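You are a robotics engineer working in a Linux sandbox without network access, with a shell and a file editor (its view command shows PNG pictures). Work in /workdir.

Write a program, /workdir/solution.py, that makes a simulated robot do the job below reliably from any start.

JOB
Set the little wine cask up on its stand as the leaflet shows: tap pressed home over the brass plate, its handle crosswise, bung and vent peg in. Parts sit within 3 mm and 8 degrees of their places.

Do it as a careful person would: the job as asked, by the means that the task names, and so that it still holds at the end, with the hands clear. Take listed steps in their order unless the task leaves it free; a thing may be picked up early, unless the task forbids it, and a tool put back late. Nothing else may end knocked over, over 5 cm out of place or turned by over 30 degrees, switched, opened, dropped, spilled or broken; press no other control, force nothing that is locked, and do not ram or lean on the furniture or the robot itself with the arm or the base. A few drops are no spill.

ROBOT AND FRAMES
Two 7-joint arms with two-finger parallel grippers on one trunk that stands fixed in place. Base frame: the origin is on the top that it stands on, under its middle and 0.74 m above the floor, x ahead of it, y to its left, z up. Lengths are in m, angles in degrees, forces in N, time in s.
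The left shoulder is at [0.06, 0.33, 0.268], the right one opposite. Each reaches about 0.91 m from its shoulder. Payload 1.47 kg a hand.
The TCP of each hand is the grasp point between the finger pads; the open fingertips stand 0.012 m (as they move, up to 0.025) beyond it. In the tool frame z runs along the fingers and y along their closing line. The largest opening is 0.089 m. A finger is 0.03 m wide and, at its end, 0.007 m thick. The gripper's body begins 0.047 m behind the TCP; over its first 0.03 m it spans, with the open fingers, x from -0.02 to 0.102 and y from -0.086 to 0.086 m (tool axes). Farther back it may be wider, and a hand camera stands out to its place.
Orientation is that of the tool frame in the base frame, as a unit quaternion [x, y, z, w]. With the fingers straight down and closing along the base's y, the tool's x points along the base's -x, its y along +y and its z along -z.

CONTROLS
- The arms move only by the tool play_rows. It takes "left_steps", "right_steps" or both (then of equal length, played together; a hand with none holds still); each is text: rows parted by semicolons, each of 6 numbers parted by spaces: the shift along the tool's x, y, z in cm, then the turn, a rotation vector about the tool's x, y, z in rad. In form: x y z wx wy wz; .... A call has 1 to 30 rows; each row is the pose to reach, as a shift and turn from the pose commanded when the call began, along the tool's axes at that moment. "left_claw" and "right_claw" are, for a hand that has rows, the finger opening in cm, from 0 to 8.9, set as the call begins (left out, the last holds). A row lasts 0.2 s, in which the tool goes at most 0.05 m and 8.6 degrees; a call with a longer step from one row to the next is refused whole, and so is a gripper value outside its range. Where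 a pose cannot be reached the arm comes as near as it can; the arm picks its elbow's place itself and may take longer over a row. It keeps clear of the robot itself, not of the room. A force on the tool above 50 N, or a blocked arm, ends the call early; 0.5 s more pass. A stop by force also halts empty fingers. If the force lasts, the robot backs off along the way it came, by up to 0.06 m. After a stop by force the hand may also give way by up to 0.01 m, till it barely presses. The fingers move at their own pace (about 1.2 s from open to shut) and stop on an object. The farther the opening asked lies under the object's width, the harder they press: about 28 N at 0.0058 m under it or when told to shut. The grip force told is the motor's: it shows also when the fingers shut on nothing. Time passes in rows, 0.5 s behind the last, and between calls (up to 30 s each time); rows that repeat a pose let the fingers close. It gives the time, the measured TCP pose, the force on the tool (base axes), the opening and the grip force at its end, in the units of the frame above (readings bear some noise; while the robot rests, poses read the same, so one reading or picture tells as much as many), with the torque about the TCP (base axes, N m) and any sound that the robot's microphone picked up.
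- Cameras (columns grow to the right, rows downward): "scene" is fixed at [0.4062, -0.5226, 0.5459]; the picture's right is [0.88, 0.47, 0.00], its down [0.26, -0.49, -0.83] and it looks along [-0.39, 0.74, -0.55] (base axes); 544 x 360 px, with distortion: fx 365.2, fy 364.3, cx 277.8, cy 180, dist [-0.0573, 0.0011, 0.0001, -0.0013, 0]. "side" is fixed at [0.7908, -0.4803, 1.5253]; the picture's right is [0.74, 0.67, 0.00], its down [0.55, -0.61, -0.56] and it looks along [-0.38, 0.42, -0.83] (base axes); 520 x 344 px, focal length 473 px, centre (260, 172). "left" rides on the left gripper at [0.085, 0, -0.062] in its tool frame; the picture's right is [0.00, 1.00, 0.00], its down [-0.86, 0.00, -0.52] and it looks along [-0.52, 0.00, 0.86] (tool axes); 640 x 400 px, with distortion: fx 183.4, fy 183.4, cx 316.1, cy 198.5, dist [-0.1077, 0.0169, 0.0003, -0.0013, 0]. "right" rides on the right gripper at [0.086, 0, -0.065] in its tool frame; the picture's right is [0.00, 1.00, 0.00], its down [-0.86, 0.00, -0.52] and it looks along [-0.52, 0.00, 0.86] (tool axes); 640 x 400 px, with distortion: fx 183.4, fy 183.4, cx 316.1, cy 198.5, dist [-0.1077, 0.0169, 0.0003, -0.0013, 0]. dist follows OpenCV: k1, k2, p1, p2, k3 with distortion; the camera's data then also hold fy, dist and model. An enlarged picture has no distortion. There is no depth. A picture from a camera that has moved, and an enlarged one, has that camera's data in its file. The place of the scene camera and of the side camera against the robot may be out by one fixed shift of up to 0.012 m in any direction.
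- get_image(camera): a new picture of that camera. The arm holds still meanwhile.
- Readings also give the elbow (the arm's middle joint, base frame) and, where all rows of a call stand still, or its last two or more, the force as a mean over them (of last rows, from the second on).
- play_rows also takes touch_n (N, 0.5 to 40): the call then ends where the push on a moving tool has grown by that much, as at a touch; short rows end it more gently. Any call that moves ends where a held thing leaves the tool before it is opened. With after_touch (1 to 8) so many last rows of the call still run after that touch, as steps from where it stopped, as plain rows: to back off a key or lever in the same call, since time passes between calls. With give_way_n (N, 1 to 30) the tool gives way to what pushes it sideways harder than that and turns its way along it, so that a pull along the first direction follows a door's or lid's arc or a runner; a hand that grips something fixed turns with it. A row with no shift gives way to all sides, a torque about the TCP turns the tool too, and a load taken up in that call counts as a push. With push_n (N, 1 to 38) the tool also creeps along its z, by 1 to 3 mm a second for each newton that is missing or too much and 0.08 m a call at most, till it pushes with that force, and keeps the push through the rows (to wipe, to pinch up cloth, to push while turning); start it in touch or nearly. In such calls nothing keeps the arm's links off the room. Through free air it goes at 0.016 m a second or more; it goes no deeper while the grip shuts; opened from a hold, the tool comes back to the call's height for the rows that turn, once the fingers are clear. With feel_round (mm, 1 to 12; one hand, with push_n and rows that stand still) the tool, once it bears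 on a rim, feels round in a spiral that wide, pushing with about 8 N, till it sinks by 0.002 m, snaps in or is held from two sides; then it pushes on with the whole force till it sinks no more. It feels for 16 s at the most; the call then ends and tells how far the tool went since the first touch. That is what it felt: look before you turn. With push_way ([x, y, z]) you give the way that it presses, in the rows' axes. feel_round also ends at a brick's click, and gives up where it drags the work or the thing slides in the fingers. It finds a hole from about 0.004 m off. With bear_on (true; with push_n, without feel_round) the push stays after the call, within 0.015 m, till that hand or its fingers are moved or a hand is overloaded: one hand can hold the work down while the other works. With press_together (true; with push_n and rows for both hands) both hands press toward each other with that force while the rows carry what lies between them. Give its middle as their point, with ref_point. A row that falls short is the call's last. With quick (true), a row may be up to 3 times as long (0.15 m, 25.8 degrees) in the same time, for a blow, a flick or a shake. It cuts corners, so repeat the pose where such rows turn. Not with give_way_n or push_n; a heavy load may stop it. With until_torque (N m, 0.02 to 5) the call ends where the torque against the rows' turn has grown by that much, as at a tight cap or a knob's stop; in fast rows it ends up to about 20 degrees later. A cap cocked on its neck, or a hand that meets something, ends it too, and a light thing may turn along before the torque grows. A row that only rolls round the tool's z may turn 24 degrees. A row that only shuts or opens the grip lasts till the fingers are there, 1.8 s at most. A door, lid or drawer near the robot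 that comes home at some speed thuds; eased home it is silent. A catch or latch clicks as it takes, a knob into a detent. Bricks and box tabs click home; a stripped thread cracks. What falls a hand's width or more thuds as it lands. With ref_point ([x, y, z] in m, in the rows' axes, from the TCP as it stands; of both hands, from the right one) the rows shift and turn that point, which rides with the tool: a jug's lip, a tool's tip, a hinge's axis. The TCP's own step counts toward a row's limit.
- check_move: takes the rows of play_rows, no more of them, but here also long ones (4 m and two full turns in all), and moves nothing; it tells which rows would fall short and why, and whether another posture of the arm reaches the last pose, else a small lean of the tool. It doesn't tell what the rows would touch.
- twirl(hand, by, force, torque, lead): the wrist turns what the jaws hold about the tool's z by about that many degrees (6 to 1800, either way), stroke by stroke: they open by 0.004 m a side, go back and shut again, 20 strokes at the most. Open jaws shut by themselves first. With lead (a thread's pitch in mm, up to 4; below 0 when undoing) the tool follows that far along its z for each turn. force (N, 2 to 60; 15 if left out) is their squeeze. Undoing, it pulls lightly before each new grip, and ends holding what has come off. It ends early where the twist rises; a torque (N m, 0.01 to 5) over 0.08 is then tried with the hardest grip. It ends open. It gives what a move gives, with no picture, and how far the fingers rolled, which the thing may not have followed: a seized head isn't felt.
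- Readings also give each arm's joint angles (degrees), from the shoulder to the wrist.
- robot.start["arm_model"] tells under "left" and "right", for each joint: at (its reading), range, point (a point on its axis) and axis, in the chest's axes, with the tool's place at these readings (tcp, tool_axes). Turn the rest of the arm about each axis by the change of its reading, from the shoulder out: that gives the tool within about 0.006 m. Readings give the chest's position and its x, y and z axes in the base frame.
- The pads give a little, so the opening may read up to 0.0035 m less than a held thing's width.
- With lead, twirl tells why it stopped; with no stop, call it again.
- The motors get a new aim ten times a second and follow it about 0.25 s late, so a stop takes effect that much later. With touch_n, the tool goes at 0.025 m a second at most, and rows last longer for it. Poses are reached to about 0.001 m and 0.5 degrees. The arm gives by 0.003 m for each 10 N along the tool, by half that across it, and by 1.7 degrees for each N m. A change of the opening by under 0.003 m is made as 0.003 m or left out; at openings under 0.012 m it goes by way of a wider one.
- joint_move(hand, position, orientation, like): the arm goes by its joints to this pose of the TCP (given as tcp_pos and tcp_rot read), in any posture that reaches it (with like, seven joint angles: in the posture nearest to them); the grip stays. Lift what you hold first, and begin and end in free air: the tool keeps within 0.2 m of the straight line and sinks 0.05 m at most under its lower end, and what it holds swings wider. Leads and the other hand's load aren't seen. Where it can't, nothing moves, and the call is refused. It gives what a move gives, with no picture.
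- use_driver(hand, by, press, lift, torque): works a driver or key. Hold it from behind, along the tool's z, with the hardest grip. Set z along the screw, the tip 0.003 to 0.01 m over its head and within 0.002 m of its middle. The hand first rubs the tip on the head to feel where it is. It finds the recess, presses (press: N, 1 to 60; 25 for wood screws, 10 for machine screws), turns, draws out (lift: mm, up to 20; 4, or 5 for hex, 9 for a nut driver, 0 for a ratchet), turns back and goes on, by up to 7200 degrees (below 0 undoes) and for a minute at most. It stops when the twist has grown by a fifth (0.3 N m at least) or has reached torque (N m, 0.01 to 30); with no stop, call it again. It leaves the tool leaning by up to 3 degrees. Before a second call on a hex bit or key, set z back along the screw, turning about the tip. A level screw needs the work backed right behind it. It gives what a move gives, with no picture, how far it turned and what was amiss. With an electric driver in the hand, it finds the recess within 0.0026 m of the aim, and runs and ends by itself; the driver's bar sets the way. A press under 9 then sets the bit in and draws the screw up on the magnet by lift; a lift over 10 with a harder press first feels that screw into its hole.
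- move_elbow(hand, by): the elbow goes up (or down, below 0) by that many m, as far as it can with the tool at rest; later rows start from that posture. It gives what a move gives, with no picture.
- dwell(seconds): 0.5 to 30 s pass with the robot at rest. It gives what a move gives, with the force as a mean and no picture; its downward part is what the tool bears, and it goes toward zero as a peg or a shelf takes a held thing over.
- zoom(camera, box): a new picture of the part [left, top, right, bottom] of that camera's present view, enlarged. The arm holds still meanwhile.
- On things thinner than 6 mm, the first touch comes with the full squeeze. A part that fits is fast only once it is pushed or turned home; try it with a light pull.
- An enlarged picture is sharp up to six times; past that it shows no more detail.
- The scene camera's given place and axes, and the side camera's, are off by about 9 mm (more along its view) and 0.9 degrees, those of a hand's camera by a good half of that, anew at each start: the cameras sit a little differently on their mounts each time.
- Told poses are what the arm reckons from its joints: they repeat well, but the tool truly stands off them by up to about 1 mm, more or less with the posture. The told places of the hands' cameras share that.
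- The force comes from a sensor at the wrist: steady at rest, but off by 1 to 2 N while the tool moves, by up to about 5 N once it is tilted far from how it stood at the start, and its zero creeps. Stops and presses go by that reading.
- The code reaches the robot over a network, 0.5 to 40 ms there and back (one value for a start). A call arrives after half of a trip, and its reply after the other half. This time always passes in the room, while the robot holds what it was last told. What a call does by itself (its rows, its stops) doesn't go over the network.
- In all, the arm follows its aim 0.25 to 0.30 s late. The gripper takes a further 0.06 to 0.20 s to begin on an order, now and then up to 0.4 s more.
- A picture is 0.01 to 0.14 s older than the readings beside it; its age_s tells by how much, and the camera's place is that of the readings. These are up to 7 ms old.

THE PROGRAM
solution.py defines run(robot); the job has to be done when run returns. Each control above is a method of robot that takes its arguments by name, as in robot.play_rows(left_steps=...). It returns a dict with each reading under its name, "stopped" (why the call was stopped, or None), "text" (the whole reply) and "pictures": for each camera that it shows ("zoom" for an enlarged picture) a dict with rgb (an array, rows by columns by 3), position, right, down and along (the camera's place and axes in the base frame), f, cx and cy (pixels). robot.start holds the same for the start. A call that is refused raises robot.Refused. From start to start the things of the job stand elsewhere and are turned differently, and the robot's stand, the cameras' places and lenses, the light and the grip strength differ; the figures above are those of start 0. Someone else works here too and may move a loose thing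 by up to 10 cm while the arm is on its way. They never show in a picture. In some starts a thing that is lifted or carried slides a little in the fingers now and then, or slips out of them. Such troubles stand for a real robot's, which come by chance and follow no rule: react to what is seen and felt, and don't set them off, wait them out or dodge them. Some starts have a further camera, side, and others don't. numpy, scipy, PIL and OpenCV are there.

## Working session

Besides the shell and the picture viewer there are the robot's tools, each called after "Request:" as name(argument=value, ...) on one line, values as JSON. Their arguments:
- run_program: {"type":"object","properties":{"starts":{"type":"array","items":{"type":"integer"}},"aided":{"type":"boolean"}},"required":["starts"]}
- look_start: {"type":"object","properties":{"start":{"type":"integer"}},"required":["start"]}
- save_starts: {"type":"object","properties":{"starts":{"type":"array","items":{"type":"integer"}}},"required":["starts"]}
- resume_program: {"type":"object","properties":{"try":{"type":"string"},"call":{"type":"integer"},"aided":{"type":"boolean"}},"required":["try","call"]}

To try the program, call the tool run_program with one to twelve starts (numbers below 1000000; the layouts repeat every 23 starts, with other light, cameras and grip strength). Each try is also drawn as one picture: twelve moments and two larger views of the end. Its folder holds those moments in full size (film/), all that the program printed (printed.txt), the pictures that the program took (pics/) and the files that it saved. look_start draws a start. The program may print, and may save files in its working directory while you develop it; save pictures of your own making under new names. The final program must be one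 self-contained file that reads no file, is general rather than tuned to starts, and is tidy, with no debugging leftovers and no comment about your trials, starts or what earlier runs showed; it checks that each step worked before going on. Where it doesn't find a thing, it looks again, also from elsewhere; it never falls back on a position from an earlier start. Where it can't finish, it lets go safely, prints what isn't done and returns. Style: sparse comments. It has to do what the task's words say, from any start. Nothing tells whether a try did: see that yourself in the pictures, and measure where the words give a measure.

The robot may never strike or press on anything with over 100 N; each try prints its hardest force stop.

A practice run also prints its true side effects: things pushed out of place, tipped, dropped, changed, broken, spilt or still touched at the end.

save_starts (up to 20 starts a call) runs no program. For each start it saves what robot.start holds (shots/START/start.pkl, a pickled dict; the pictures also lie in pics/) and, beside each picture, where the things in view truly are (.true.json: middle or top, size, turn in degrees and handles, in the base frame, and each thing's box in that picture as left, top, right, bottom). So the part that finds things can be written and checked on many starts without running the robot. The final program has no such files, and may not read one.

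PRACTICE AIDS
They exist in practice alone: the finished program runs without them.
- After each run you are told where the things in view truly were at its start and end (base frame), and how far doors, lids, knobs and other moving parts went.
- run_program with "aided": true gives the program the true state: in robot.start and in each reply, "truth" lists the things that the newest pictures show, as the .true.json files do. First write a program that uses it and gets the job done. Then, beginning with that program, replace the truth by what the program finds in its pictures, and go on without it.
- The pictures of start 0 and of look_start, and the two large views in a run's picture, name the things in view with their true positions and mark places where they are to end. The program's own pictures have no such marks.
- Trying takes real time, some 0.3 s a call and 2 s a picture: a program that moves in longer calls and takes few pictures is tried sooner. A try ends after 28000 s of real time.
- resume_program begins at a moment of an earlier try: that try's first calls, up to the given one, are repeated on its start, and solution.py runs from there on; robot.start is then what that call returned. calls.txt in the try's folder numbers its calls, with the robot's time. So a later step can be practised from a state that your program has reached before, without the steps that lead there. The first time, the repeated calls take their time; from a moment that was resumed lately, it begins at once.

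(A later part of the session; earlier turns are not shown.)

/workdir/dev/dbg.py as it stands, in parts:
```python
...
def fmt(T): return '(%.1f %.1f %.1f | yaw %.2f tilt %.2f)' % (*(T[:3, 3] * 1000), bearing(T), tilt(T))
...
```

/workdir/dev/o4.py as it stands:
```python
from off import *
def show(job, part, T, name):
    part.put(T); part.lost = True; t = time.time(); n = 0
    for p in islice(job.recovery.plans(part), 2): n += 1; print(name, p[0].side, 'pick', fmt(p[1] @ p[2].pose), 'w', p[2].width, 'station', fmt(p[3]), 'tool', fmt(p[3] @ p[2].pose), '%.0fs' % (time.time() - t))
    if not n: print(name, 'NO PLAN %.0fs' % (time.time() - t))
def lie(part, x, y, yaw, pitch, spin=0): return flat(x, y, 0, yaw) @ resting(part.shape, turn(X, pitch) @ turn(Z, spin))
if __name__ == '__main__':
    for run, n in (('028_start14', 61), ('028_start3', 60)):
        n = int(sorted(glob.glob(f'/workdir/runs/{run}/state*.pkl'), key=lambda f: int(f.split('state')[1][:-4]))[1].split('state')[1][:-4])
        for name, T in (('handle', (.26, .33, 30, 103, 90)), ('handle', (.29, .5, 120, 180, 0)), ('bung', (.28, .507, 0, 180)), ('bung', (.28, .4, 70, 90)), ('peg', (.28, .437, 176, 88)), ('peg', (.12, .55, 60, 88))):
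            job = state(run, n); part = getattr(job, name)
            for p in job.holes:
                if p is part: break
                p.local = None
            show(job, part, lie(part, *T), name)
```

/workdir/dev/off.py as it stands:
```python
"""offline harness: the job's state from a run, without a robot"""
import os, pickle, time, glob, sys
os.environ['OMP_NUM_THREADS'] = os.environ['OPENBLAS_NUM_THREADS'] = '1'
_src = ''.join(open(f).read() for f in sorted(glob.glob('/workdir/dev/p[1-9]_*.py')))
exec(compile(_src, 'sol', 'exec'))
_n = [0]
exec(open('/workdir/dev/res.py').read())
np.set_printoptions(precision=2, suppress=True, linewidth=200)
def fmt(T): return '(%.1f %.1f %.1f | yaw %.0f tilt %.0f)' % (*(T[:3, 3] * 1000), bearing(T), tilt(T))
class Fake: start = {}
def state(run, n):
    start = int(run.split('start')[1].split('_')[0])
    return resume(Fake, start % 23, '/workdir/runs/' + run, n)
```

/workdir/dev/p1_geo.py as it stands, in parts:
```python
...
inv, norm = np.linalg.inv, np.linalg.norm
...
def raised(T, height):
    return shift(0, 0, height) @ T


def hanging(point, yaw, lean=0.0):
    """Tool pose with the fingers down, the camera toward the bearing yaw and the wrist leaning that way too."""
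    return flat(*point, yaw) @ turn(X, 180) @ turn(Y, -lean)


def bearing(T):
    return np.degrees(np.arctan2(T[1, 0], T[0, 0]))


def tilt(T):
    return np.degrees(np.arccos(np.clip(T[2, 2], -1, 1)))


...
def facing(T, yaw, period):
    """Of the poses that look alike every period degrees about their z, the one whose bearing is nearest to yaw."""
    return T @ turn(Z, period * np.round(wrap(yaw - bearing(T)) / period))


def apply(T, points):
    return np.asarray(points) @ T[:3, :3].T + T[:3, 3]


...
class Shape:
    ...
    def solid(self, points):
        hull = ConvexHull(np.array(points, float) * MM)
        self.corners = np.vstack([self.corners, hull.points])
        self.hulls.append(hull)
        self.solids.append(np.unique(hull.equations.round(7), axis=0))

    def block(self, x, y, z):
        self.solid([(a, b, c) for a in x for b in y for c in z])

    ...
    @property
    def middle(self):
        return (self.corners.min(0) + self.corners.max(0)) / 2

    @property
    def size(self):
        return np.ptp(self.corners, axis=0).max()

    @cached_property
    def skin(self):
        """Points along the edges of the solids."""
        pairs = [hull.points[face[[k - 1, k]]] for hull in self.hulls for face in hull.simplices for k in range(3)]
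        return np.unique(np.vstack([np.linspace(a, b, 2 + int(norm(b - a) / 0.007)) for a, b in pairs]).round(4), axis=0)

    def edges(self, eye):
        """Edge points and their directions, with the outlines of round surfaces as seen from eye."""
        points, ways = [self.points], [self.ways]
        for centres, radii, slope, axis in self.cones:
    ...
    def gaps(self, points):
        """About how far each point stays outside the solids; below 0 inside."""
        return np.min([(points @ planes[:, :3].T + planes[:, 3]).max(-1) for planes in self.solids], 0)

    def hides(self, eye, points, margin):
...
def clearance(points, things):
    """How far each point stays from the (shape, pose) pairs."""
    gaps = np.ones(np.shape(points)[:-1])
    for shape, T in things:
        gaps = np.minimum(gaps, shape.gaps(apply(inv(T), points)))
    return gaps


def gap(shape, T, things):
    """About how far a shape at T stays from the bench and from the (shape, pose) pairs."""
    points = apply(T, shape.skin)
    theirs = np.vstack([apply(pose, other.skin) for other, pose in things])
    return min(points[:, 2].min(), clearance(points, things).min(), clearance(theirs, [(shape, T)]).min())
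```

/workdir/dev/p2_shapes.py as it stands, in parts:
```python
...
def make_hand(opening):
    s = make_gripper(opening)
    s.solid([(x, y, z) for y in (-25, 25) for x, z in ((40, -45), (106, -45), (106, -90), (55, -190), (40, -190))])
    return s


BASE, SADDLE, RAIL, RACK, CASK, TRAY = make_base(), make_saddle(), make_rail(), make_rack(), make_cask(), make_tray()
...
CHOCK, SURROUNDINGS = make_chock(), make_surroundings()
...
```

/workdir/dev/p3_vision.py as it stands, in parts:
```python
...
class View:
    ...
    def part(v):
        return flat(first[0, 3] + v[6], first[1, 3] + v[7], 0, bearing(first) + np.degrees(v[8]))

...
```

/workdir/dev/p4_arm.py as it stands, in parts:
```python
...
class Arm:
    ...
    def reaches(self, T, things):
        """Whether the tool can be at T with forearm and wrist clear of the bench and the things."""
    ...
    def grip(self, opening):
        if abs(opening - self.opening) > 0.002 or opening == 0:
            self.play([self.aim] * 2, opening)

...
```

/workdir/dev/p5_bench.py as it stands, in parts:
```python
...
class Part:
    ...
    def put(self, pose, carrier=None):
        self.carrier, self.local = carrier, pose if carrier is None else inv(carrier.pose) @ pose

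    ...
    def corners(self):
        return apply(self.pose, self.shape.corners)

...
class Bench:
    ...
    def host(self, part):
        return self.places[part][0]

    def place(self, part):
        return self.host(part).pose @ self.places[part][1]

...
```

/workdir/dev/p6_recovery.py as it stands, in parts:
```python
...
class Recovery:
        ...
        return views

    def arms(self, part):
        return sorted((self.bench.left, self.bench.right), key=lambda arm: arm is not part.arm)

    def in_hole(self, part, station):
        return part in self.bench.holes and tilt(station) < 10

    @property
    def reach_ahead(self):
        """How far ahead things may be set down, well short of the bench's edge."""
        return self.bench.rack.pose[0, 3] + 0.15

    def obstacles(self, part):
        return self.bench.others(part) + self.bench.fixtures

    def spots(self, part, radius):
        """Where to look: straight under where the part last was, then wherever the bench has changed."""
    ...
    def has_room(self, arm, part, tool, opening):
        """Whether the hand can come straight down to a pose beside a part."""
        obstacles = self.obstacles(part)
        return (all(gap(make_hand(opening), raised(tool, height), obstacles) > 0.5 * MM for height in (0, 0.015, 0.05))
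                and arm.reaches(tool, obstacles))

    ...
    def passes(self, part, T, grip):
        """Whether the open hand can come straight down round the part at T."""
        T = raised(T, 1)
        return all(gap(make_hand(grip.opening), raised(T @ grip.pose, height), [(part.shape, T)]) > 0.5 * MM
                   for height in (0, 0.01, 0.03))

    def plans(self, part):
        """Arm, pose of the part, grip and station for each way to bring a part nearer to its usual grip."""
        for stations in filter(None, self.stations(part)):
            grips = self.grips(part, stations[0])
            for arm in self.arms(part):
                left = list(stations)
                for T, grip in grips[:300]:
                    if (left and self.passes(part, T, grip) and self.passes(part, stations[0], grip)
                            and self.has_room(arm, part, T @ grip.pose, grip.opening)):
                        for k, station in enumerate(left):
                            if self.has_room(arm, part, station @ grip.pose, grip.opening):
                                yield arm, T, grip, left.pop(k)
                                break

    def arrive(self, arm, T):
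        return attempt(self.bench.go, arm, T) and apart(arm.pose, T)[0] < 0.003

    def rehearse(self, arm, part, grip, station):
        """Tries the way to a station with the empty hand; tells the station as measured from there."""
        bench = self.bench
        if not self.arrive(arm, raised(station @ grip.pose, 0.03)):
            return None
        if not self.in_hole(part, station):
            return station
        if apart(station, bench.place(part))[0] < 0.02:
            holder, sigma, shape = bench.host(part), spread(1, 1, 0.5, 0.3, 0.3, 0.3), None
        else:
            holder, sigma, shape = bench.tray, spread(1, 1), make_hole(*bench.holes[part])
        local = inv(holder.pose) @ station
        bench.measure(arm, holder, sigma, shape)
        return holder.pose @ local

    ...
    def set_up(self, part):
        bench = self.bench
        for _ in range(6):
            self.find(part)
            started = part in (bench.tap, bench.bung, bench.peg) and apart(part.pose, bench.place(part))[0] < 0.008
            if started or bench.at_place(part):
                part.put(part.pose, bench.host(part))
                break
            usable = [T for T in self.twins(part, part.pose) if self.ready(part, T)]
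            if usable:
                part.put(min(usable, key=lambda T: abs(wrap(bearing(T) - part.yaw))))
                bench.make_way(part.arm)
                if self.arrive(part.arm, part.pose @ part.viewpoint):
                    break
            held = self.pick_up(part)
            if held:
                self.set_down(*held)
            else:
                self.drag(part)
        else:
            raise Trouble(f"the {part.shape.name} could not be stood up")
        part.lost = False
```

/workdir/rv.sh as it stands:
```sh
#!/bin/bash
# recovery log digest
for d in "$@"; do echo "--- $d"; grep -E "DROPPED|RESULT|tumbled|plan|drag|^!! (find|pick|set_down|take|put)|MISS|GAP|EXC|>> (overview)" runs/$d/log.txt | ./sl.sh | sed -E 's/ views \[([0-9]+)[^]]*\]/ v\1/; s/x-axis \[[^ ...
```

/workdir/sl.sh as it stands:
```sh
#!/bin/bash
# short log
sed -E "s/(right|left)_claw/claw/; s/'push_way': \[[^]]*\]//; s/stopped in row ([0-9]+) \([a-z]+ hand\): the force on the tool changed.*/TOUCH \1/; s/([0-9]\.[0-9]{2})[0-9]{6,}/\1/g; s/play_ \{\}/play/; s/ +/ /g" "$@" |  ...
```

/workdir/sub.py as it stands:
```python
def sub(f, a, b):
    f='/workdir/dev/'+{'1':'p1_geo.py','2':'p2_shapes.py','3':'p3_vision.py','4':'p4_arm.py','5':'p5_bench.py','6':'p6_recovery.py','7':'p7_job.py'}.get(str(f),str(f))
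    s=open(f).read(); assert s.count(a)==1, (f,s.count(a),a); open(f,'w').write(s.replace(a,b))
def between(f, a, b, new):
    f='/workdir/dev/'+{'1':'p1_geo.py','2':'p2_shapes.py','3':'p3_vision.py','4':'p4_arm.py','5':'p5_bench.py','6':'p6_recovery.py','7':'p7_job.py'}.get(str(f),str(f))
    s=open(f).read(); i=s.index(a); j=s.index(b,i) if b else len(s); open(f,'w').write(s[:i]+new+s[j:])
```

```bash
cd /workdir; ./rv.sh 030_start101 | head -60; grep -n "RESULT ok vent" runs/030_start101/log.txt; awk '/RESULT ok vent/{c=1} c' runs/030_start101/log.txt | head -12 | ./sl.sh | cut -c1-180
```

```text
--- 030_start101
DROPPED handle transit (227 382 51 69 3) #257
 tumbled handle v262 spot [227 382 17] r 38 -> (224 382 34 -110 0) m92 20.3s
 tumbled handle v274 spot [224 382 18] r 19 -> (224 382 33 -110 0) m91 15.4s
RESULT ok handle calls 257-285
DROPPED bung above (223 476 74 88 3) #334
 tumbled bung v339 spot [223 476 18] r 34 -> (215 472 30 -90 83) m31 7.1s
>> overview #347
 tumbled bung v363 spot [286 465 0 ] r 34 -> (286 465 12 148 179) m94 7.2s
 tumbled bung v375 spot [286 465 0] r 18 -> (286 465 11 148 179) m94 6.0s
 plan left part (286 465 12 3 179) tool (297 465 30 -176 124) w 26 station (285 460 21 135 90) tool (266 460 32 -180 145) 227.1s
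 MISS v394 bung (284 463 12 3 179) m16 moved [-2 1 -0 -0 0 0] fit97
!! pick_up the bung is no longer where it was
RESULT fail bung calls 334-394 the bung is no longer where it was
 tumbled bung v399 spot [286 465 0 ] r 34 -> (260 438 26 -89 77) m31 8.0s
>> overview #407
 tumbled bung v423 spot [310 550 0 ] r 34 -> (314 551 11 89 179) m93 8.0s
 tumbled bung v435 spot [314 551 -0] r 18 -> (314 551 11 89 179) m93 6.4s
 plan left part (314 551 12 -71 179) tool (317 540 41 108 125) w 16 station (305 560 21 135 90) tool (275 560 32 -180 145) 281.2s
 tumbled bung v481 spot [304 560 0 ] r 34 -> (300 563 13 86 90) m97 8.5s
 tumbled bung v493 spot [300 563 0] r 18 -> (300 563 12 86 90) m95 6.7s
 plan left part (300 563 13 -3 90) tool (322 562 30 -3 164) w 26 station (224 475 24 90 0) tool (224 492 46 -89 104) 54.7s
 tumbled bung v540 spot [223 476 16] r 34 -> (225 479 25 -177 35) m94 7.7s
 tumbled bung v552 spot [224 478 10] r 18 -> (225 479 25 -177 35) m94 6.2s
RESULT ok bung calls 394-563
DROPPED vent peg above (225 521 83 97 2) #625
 tumbled vent peg v630 spot [225 521 16] r 36 -> (205 547 11 114 18) m45 6.0s
>> overview #638
 tumbled vent peg v654 spot [292 497 0 ] r 36 -> (285 495 5 98 87) m86 5.8s
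 tumbled vent peg v666 spot [286 495 -0] r 18 -> (285 494 5 98 88) m84 5.5s
 plan left part (285 494 6 8 88) tool (304 497 27 8 178) w 13 station (259 132 175 -155 0) tool (278 141 195 66 89) 17.6s
 tumbled vent peg v710 spot [259 132 166] r 36 -> (260 131 167 -155 0) m96 6.1s
 tumbled vent peg v716 spot [259 131 152] r 18 -> (260 131 167 153 1) m92 4.7s
RESULT ok vent peg calls 625-720
 EXC #721 left joint_move (279 366 239 121 175) REFUSED
501:RESULT ok vent peg calls 625-720
RESULT ok vent peg calls 625-720
>> set_plug vent peg #720
 #721 t=1357.4 l joint {} (279.0 366.0 239.9 | yaw 121.21 tilt 175.91) F [-0.5 0.9 0.5] M [-0.15 -0.04 0. ] op 20.4/0N [ 49. -34. -39. 138. 158. -67. -36.]
 EXC #721 left joint_move (279.0 366.0 239.9 | yaw 121.21 tilt 175.91) the left arm refused: it found no way there; nothing moved | None thud
!! set_plug the left arm refused: it found no way there; nothing moved
== after set_plug vent peg #721 vent peg [-0.86 -0.02 -0.32 | -1.39 0.62 69.57]
>> set_plug vent peg #721
 EXC #721 left joint_move (279.0 366.0 239.9 | yaw 121.21 tilt 175.91) the left arm refused: it found no way there; nothing moved | None thud
!! set_plug the left arm refused: it found no way there; nothing moved
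== after set_plug vent peg #721 vent peg [-0.86 -0.02 -0.32 | -1.39 0.62 69.57]
>> set_plug vent peg #721
 EXC #721 left joint_move (279.0 366.0 239.9 | yaw 121.21 tilt 175.91) the left arm refused: it found no way there; nothing moved | None thud
```

```bash
cd /workdir; awk '/#50[2-9] |#5[1-3][0-9] |v5[0-3][0-9] /' runs/030_start101/log.txt | ./sl.sh | sed -E 's/ M \[[^]]*\]//' | cut -c1-140 | head -48
```

```text
 #502 t=952.6 l play_ {'claw': 3.40} (300.3 593.3 128.3 | yaw -89.92 tilt 179.89) F [-0.5 0.6 0. ] op 33.9/0N 
 #503 t=954.2 l play (300.3 593.4 220.2 | yaw -89.92 tilt 179.89) F [-0.6 0.4 0.1] op 33.9/0N 
 #504 t=955.8 l joint {} (261.6 543.1 220.8 | yaw -83.48 tilt 142.46) F [-0.5 0.8 -0.2] op 33.9/0N [ 65. -60. -89. 107. 157. -88. 82.]
 #505 t=957.0 l joint {} (223.8 492.5 220.2 | yaw -89.70 tilt 105.22) F [-0.6 0.8 0.1] op 33.9/0N [ 63. -75. -100. 110. 174. -95. 74.]
 #506 t=959.2 l play (224.6 492.3 76.6 | yaw -89.44 tilt 104.95) F [-0.7 0.6 0.1] op 33.9/0N 
 see v507 tray hole (223.6 445.6 0.3 | yaw 90.15 tilt 0.07) m 0.99 moved [0.51 0.53 -0.00 | -0.00 -0.00 -0.00] fit188
 #508 t=961.5 l play (223.9 492.2 220.6 | yaw -89.26 tilt 105.11) F [-0.6 0.5 0. ] op 33.9/0N 
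 #509 t=963.4 l joint {} (273.3 527.3 220.2 | yaw -36.85 tilt 163.65) F [-0.4 0.4 0. ] op 33.9/0N [ 34. -38. -63. 130. 155. -60. 128.]
 #510 t=964.8 l joint {} (297.9 544.5 220.1 | yaw -17.00 tilt 166.84) F [-0.8 0.4 0. ] op 33.9/0N [ 30. -12. -54. 126. 154. -58. 152.]
 #511 t=966.9 l joint {} (322.6 561.8 219.8 | yaw -3.48 tilt 164.94) F [-0.9 0.4 0.3] op 33.9/0N [-35. 17. 1. 101. 170. -74. 146.]
 #512 t=969.1 l play (322.6 561.8 69.9 | yaw -3.47 tilt 164.94) F [-0.8 0.3 0.2] op 33.9/0N 
 see v513 bung (301.2 562.9 13.4 | yaw -3.54 tilt 90.29) m 0.95 moved [0.36 0.41 0.69 | -0.06 -0.13 0.00] fit189
 #514 t=970.0 l play (322.9 561.9 50.6 | yaw -3.47 tilt 164.94) F [-0.5 0.5 0. ] op 33.9/0N 
 #515 t=971.3 l play_ {'touch_n': 5} (322.9 561.9 30.9 | yaw -3.47 tilt 164.94) F [-0.6 0.3 0.1] op 33.9/0N 
 #516 t=972.7 l play_ {'claw': 0} (322.9 561.9 31.0 | yaw -3.47 tilt 164.94) F [-0.8 0.2 0.4] op 25.2/28N 
 #517 t=975.1 l play_ {'touch_n': 15} (323.3 561.5 55.9 | yaw -3.47 tilt 164.94) F [-0.7 0.4 0. ] op 25.2/28N 
 #518 t=977.5 l play (323.2 561.8 219.9 | yaw -3.47 tilt 164.94) F [-0.8 0.6 -0.4] op 25.2/28N 
 #519 t=979.7 l joint {} (298.4 544.6 219.3 | yaw -17.26 tilt 168.86) F [-0.6 0.3 0.2] op 25.2/27N [ 30. -12. -56. 125. 157. -57. 148.]
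 #520 t=981.1 l joint {} (272.6 527.3 219.7 | yaw -36.34 tilt 161.46) F [-1.1 0.5 0. ] op 25.2/28N [ 30. -38. -62. 131. 158. -58. 124.]
 #521 t=983.1 l joint {} (224.0 493.5 219.7 | yaw -89.75 tilt 104.66) F [-0.6 0.8 0. ] op 25.2/28N [ 64. -73. -102. 110. 175. -95. 71.]
 #522 t=985.2 l play (224.0 493.1 76.1 | yaw -89.49 tilt 104.70) F [-0.6 0.4 -0.2] op 25.2/28N 
 see v523 held bung (222.7 474.8 54.7 | yaw 90.13 tilt 0.50) m 0.87 moved [-0.57 1.33 0.15 | -0.34 0.38 -0.00] fit190
 #524 t=986.9 l play_ {'touch_n': 4} (224.7 493.7 62.1 | yaw -88.43 tilt 105.00) F [-0.7 0.3 -0.3] op 25.2/28N 
 see v525 held bung (223.6 475.7 41.0 | yaw 90.11 tilt 0.47) m 0.91 moved [0.25 -0.33 0.39 | 0.42 -0.11 -0.00] fit197
 #526 t=988.2 l play (224.7 493.7 55.5 | yaw -90.37 tilt 105.29) F [-0.9 0.5 0.1] op 25.2/29N 
 #527 t=989.4 l play (224.7 493.6 53.5 | yaw -90.19 tilt 105.22) F [-0.6 0.6 0. ] op 25.2/28N 
 #528 t=990.5 l play (224.5 493.8 52.7 | yaw -90.19 tilt 105.22) F [-0.8 0.6 0. ] op 25.2/28N 
 #529 t=991.7 l play (224.7 493.7 51.4 | yaw -90.19 tilt 105.22) F [-0.7 0.7 0.2] op 25.2/28N 
 #530 t=992.9 l play (224.3 493.8 49.4 | yaw -90.19 tilt 105.22) F [-0.4 0.8 -0.1] op 25.2/28N 
 #531 t=994.1 l play (224.7 493.7 48.2 | yaw -90.19 tilt 105.22) F [-0.7 0.7 0.1] op 25.2/28N 
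 #532 t=995.2 l play (224.7 493.8 47.5 | yaw -90.19 tilt 105.22) F [-0.4 0.5 0.1] op 25.2/28N 
 #533 t=996.4 l play (224.6 493.9 46.1 | yaw -90.19 tilt 105.22) F [-0.7 0.5 0.2] op 25.2/28N 
 #534 t=997.6 l play_ {'claw': 3.40} (224.6 493.9 46.1 | yaw -90.19 tilt 105.22) F [-0.5 0.5 0.1] op 34.5/0N 
 #535 t=999.6 l play (224.6 493.3 96.3 | yaw -90.37 tilt 105.29) F [-0.4 0.6 -0.2] op 34.5/0N 
 #536 t=1001.2 l play_ {'claw': 6.0} (224.5 493.3 96.2 | yaw -90.37 tilt 105.29) F [-0.5 0.7 -0.2] op 60.3/0N 
 #537 t=1003.2 l play (224.4 493.6 219.7 | yaw -89.88 tilt 105.29) F [-0.7 0.9 0.1] op 60.3/0N 
 #538 t=1005.9 l joint {} (193.3 476.2 220.0 | yaw 0.23 tilt 179.74) F [-0.6 0.9 -0.2] op 60.3/0N [ 10. -33. -38. 142. 158. -67. 166.]
 #539 t=1007.2 l play (193.8 476.3 144.7 | yaw 0.11 tilt 179.77) F [-0.7 0.8 0. ] op 60.3/0N 
```

```bash
cd /workdir; python3 - <<'EOF'
from sub import *
sub(6, '''                part.put(part.pose, bench.host(part))
''', '''                part.put(facing(part.pose, bearing(bench.place(part)), part.period), bench.host(part))
''')
sub(6, "        if not self.arrive(arm, raised(station @ grip.pose, 0.03)):", "        if not self.arrive(arm, raised(station @ grip.pose, part.corners[:, 2].max() + 0.015)):")
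sub(1, '''        return np.min([(points @ planes[:, :3].T + planes[:, 3]).max(-1) for planes in self.solids], 0)
''', '''        gaps = np.ones(points.shape[:-1])
        for hull, planes in zip(self.hulls, self.solids):
            outside = np.array(np.maximum(hull.min_bound - points, points - hull.max_bound).max(-1))
            near = outside < 0.04
            outside[near] = (points[near] @ planes[:, :3].T + planes[:, 3]).max(-1)
            gaps = np.minimum(gaps, outside)
        return gaps
''')
between(1, "def gap(shape", None, '''def gap(shape, T, things):
    """About how far a shape at T stays from the bench and from the (shape, pose) pairs near it."""
    points, middle = apply(T, shape.skin), apply(T, shape.middle)
    gaps = [points[:, 2].min()]
    for other, pose in things:
        if other.gaps(apply(inv(pose), middle)) < 0.7 * shape.size:
            theirs = apply(inv(T) @ pose, other.skin)
            gaps += [other.gaps(apply(inv(pose), points)).min(),
                     shape.gaps(theirs[norm(theirs - shape.middle, axis=1) < 0.7 * shape.size]).min(initial=1)]
    return min(gaps)
''')
sub(1, '''    @property
    def middle(self):''', '''    @cached_property
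    def middle(self):''')
sub(1, '''    @property
    def size(self):''', '''    @cached_property
    def size(self):''')
EOF
cd dev; cat > o6.py <<'EOF'
from o4 import *
job = state('027_start101', 237); obs = job.recovery.obstacles(job.bung)
h = make_hand(0.034); print(len(h.skin), len(SURROUNDINGS.skin), h.size, norm(h.corners - h.middle, axis=1).max())
for T in (hanging((.3, .5, .03), 0), hanging((.22, .47, .05), 30, -60), hanging((.26, .13, .2), 30, -80)):
    t = time.time()
    for _ in range(20): g = gap(h, T, obs)
    print(g, (time.time() - t) / 20)
t = time.time(); job.left.reaches(T, obs); print(time.time() - t)
EOF
python3 o6.py
```

```text
1119 9569 0.22440027573459534 0.1466897097189868
0.005599999999999994 0.0033240914344787598
-0.05717072687147387 0.003403747081756592
0.0018521864145643607 0.005016756057739258
0.05513429641723633
```

```bash
cd /workdir; python3 - <<'EOF'
from sub import *
sub(2, '''    s.solid([(x, y, z) for y in (-25, 25) for x, z in ((40, -45), (106, -45), (106, -90), (55, -190), (40, -190))])
    return s
''', '''    s.solid([(x, y, z) for y in (-25, 25) for x, z in ((40, -45), (106, -45), (106, -90), (55, -190), (40, -190))])
    s.block((-60, 60), (-60, 60), (-200, -170))
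    return s
''')
between(6, "    def plans(", "    def arrive(", '''    def plans(self, part):
        """Arm, pose of the part, grip and station for each way to bring a part nearer to its usual grip."""
        for stations in filter(None, self.stations(part)):
            grips = [(T, grip) for T, grip in self.grips(part, stations[0])[:300]
                     if self.passes(part, T, grip) and self.passes(part, stations[0], grip)]
            for arm in self.arms(part):
                untried = list(range(len(stations)))
                usable = ((T, grip) for T, grip in grips if self.has_room(arm, part, T @ grip.pose, grip.opening))
                for T, grip in islice(usable, 20):
                    k = next((k for k in untried if self.has_room(arm, part, stations[k] @ grip.pose, grip.opening)), None)
                    if k is not None:
                        untried.remove(k)
                        yield arm, T, grip, stations[k]

''')
EOF
cd dev; cat > o7.py <<'EOF'
from o4 import *
# random landings: first plan and its time
rng = np.random.default_rng(int(sys.argv[1])); run, n = sys.argv[2], int(sys.argv[3])
WAYS = {'tap': [(91, 0), (91, 180), (174, 0)], 'handle': [(103, 90)], 'bung': [(65, 0), (180, 0), (90, 0)], 'peg': [(88, 0)], 'rail': [(90, 0), (180, 0)], 'saddle': [(90, 0), (180, 0)]}
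for name in sys.argv[4:]:
    for way in WAYS[name]:
        for _ in range(3):
            job = state(run, n); part = job.saddles[0] if name == 'saddle' else getattr(job, name)
            if part in job.holes:
                for p in job.holes:
                    if p is part: break
                    p.put(job.place(p), job.host(p))
            c = part.pose[:2, 3]
            for _ in range(99):
                T = lie(part, *(c + rng.normal(0, .045, 2)), rng.uniform(0, 360), *way)
                if clearance(apply(T, part.shape.skin), job.recovery.obstacles(part)).min() > 0 and T[0, 3] < job.recovery.reach_ahead + .03: break
            part.put(T); part.lost = True; t = time.time()
            p = next(job.recovery.plans(part), None)
            print(name, way, '(%.0f %.0f)' % tuple(T[:2, 3] * 1000), 'NO PLAN' if p is None else '%s w%.0f leans %.0f %.0f -> %s' % (p[0].side, p[2].width * 1000, 180 - tilt(p[1] @ p[2].pose), 180 - tilt(p[3] @ p[2].pose), fmt(p[3])), '%.0fs' % (time.time() - t), flush=True)
EOF
(python3 o7.py 1 027_start101 179 tap handle peg > /tmp/a.txt 2>&1 &) ; python3 o7.py 2 027_start101 179 bung > /tmp/b.txt 2>&1; python3 o7.py 2 027_start101 69 saddle >> /tmp/b.txt 2>&1; python3 o7.py 2 027_start101 121 rail >> /tmp/b.txt 2>&1; cat /tmp/a.txt /tmp/b.txt
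```

```text
Still running in the background as job /tmp/bash_jobs.1000/1ab9b748010f (pid 7588).
```

```bash
cat /tmp/a.txt /tmp/b.txt | sed 's/ | yaw / /; s/\.[0-9] / /g'
```

```text
tap (91, 0) (152 423) left w10 leans 26 25 -> (313 440 17 90 tilt 90) 14s
tap (91, 0) (185 337) left w58 leans 21 70 -> (224 365 45 -15 tilt 2) 3s
tap (91, 0) (172 383) left w58 leans 14 15 -> (313 400 9 90 tilt 90) 7s
tap (91, 180) (182 379) NO PLAN 15s
tap (91, 180) (281 361) left w58 leans 21 70 -> (224 365 45 105 tilt 2) 3s
tap (91, 180) (166 424) left w58 leans 21 70 -> (224 365 45 105 tilt 2) 3s
tap (174, 0) (101 408) left w10 leans 24 60 -> (283 563 9 -165 tilt 90) 3s
tap (174, 0) (176 329) left w10 leans 19 65 -> (303 457 9 -150 tilt 90) 2s
tap (174, 0) (189 445) left w10 leans 19 65 -> (283 437 9 -150 tilt 90) 2s
handle (103, 90) (170 457) left w30 leans 8 95 -> (270 226 103 -126 tilt 0) 5s
handle (103, 90) (176 378) left w9 leans 18 5 -> (282 380 7 135 tilt 90) 8s
handle (103, 90) (296 366) left w30 leans 8 95 -> (270 226 103 -126 tilt 0) 8s
peg (88, 0) (129 525) left w13 leans 2 90 -> (260 131 175 84 tilt 0) 8s
peg (88, 0) (256 556) NO PLAN 11s
peg (88, 0) (283 548) left w13 leans 2 90 -> (260 131 175 84 tilt 0) 7s
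bung (65, 0) (114 556) left w26 leans 5 60 -> (224 475 24 135 tilt 0) 7s
bung (65, 0) (179 511) NO PLAN 14s
bung (65, 0) (151 397) NO PLAN 16s
bung (180, 0) (262 481) left w26 leans 55 35 -> (285 480 21 135 tilt 90) 37s
bung (180, 0) (268 465) NO PLAN 88s
bung (180, 0) (140 526) NO PLAN 90s
bung (90, 0) (160 482) left w26 leans 0 0 -> (285 480 13 135 tilt 90) 8s
bung (90, 0) (142 470) left w26 leans 0 0 -> (285 480 13 135 tilt 90) 8s
bung (90, 0) (176 407) NO PLAN 14s
saddle (90, 0) (252 -41) NO PLAN 24s
saddle (90, 0) (257 -5) right w50 leans 0 0 -> (290 -40 6 90 tilt 90) 21s
saddle (90, 0) (187 -26) right w50 leans 0 0 -> (290 -40 6 90 tilt 90) 21s
saddle (180, 0) (223 -2) right w50 leans 20 70 -> (324 386 6 180 tilt 90) 21s
saddle (180, 0) (157 -206) right w12 leans 35 55 -> (290 -40 46 135 tilt 90) 28s
saddle (180, 0) (270 -144) right w50 leans 20 70 -> (324 386 6 180 tilt 90) 21s
rail (90, 0) (311 -184) right w20 leans 0 90 -> (314 -180 58 135 tilt 90) 25s
rail (90, 0) (269 -131) right w20 leans 0 90 -> (314 -220 58 135 tilt 90) 19s
rail (90, 0) (298 -144) right w20 leans 0 90 -> (314 -220 58 135 tilt 90) 20s
rail (180, 0) (299 -204) right w12 leans 0 90 -> (314 -200 58 135 tilt 90) 27s
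rail (180, 0) (302 -149) right w12 leans 0 90 -> (315 -142 58 150 tilt 90) 52s
rail (180, 0) (219 -242) right w12 leans 20 70 -> (324 -170 58 -135 tilt 90) 25s
```

```bash
cd /workdir; ls; ls dev; wc -l dev/p*.py; cat build.sh; ls runs | tail -8
```

```text
__pycache__
build.sh
dev
dev_bak_ctx4
dev_bak_ctx6
dev_bak_ctx7
ev.py
m.png
m2.png
mont.py
pics
runs
rv.sh
shots
sl.sh
solution.py
start0
sub.py
tr.py
base0.py
d1.py
d2.py
d3.py
d4.py
d5.py
d6.py
dbg.py
e1.py
e2.py
e20.py
e21.py
e22.py
e3.py
e4.py
e5.py
e6.py
fallen.py
g1.py
g2.py
g3.py
g4.py
g5.py
g6.py
g7.py
g8.py
g9.py
he006.npy
he007left.npy
he007right.npy
k2.py
k3.py
k4.py
kin.py
lib.py
o1.py
o2.py
o3.py
o4.py
o5.py
o6.py
o7.py
off.py
old_p5.txt
old_p5_job.txt
p1_geo.py
p2_shapes.py
p3_vision.py
p4_arm.py
p5_bench.py
p6_recovery.py
p7_job.py
plan0.py
prof
res.py
t1.py
t2.py
t3.py
t4.py
t5.py
t6.py
t7.py
t8.py
vis0.py
which.json
  277 dev/p1_geo.py
  197 dev/p2_shapes.py
  294 dev/p3_vision.py
  186 dev/p4_arm.py
  243 dev/p5_bench.py
  273 dev/p6_recovery.py
  362 dev/p7_job.py
   26 dev/plan0.py
 1858 total
#!/bin/bash
# usage: build.sh final | dev [extra files]
cd /workdir/dev
if [ "$1" = final ]; then cat p[1-9]_*.py > ../solution.py
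elif [ "$1" = dev ]; then shift; cat p[1-9]_*.py dbg.py "$@" > ../solution.py
fi
python3 -m py_compile ../solution.py && wc -l ../solution.py
027_start101
028_start14
028_start3
029_start0
029_start14
029_start5
029_start7
030_start101
```

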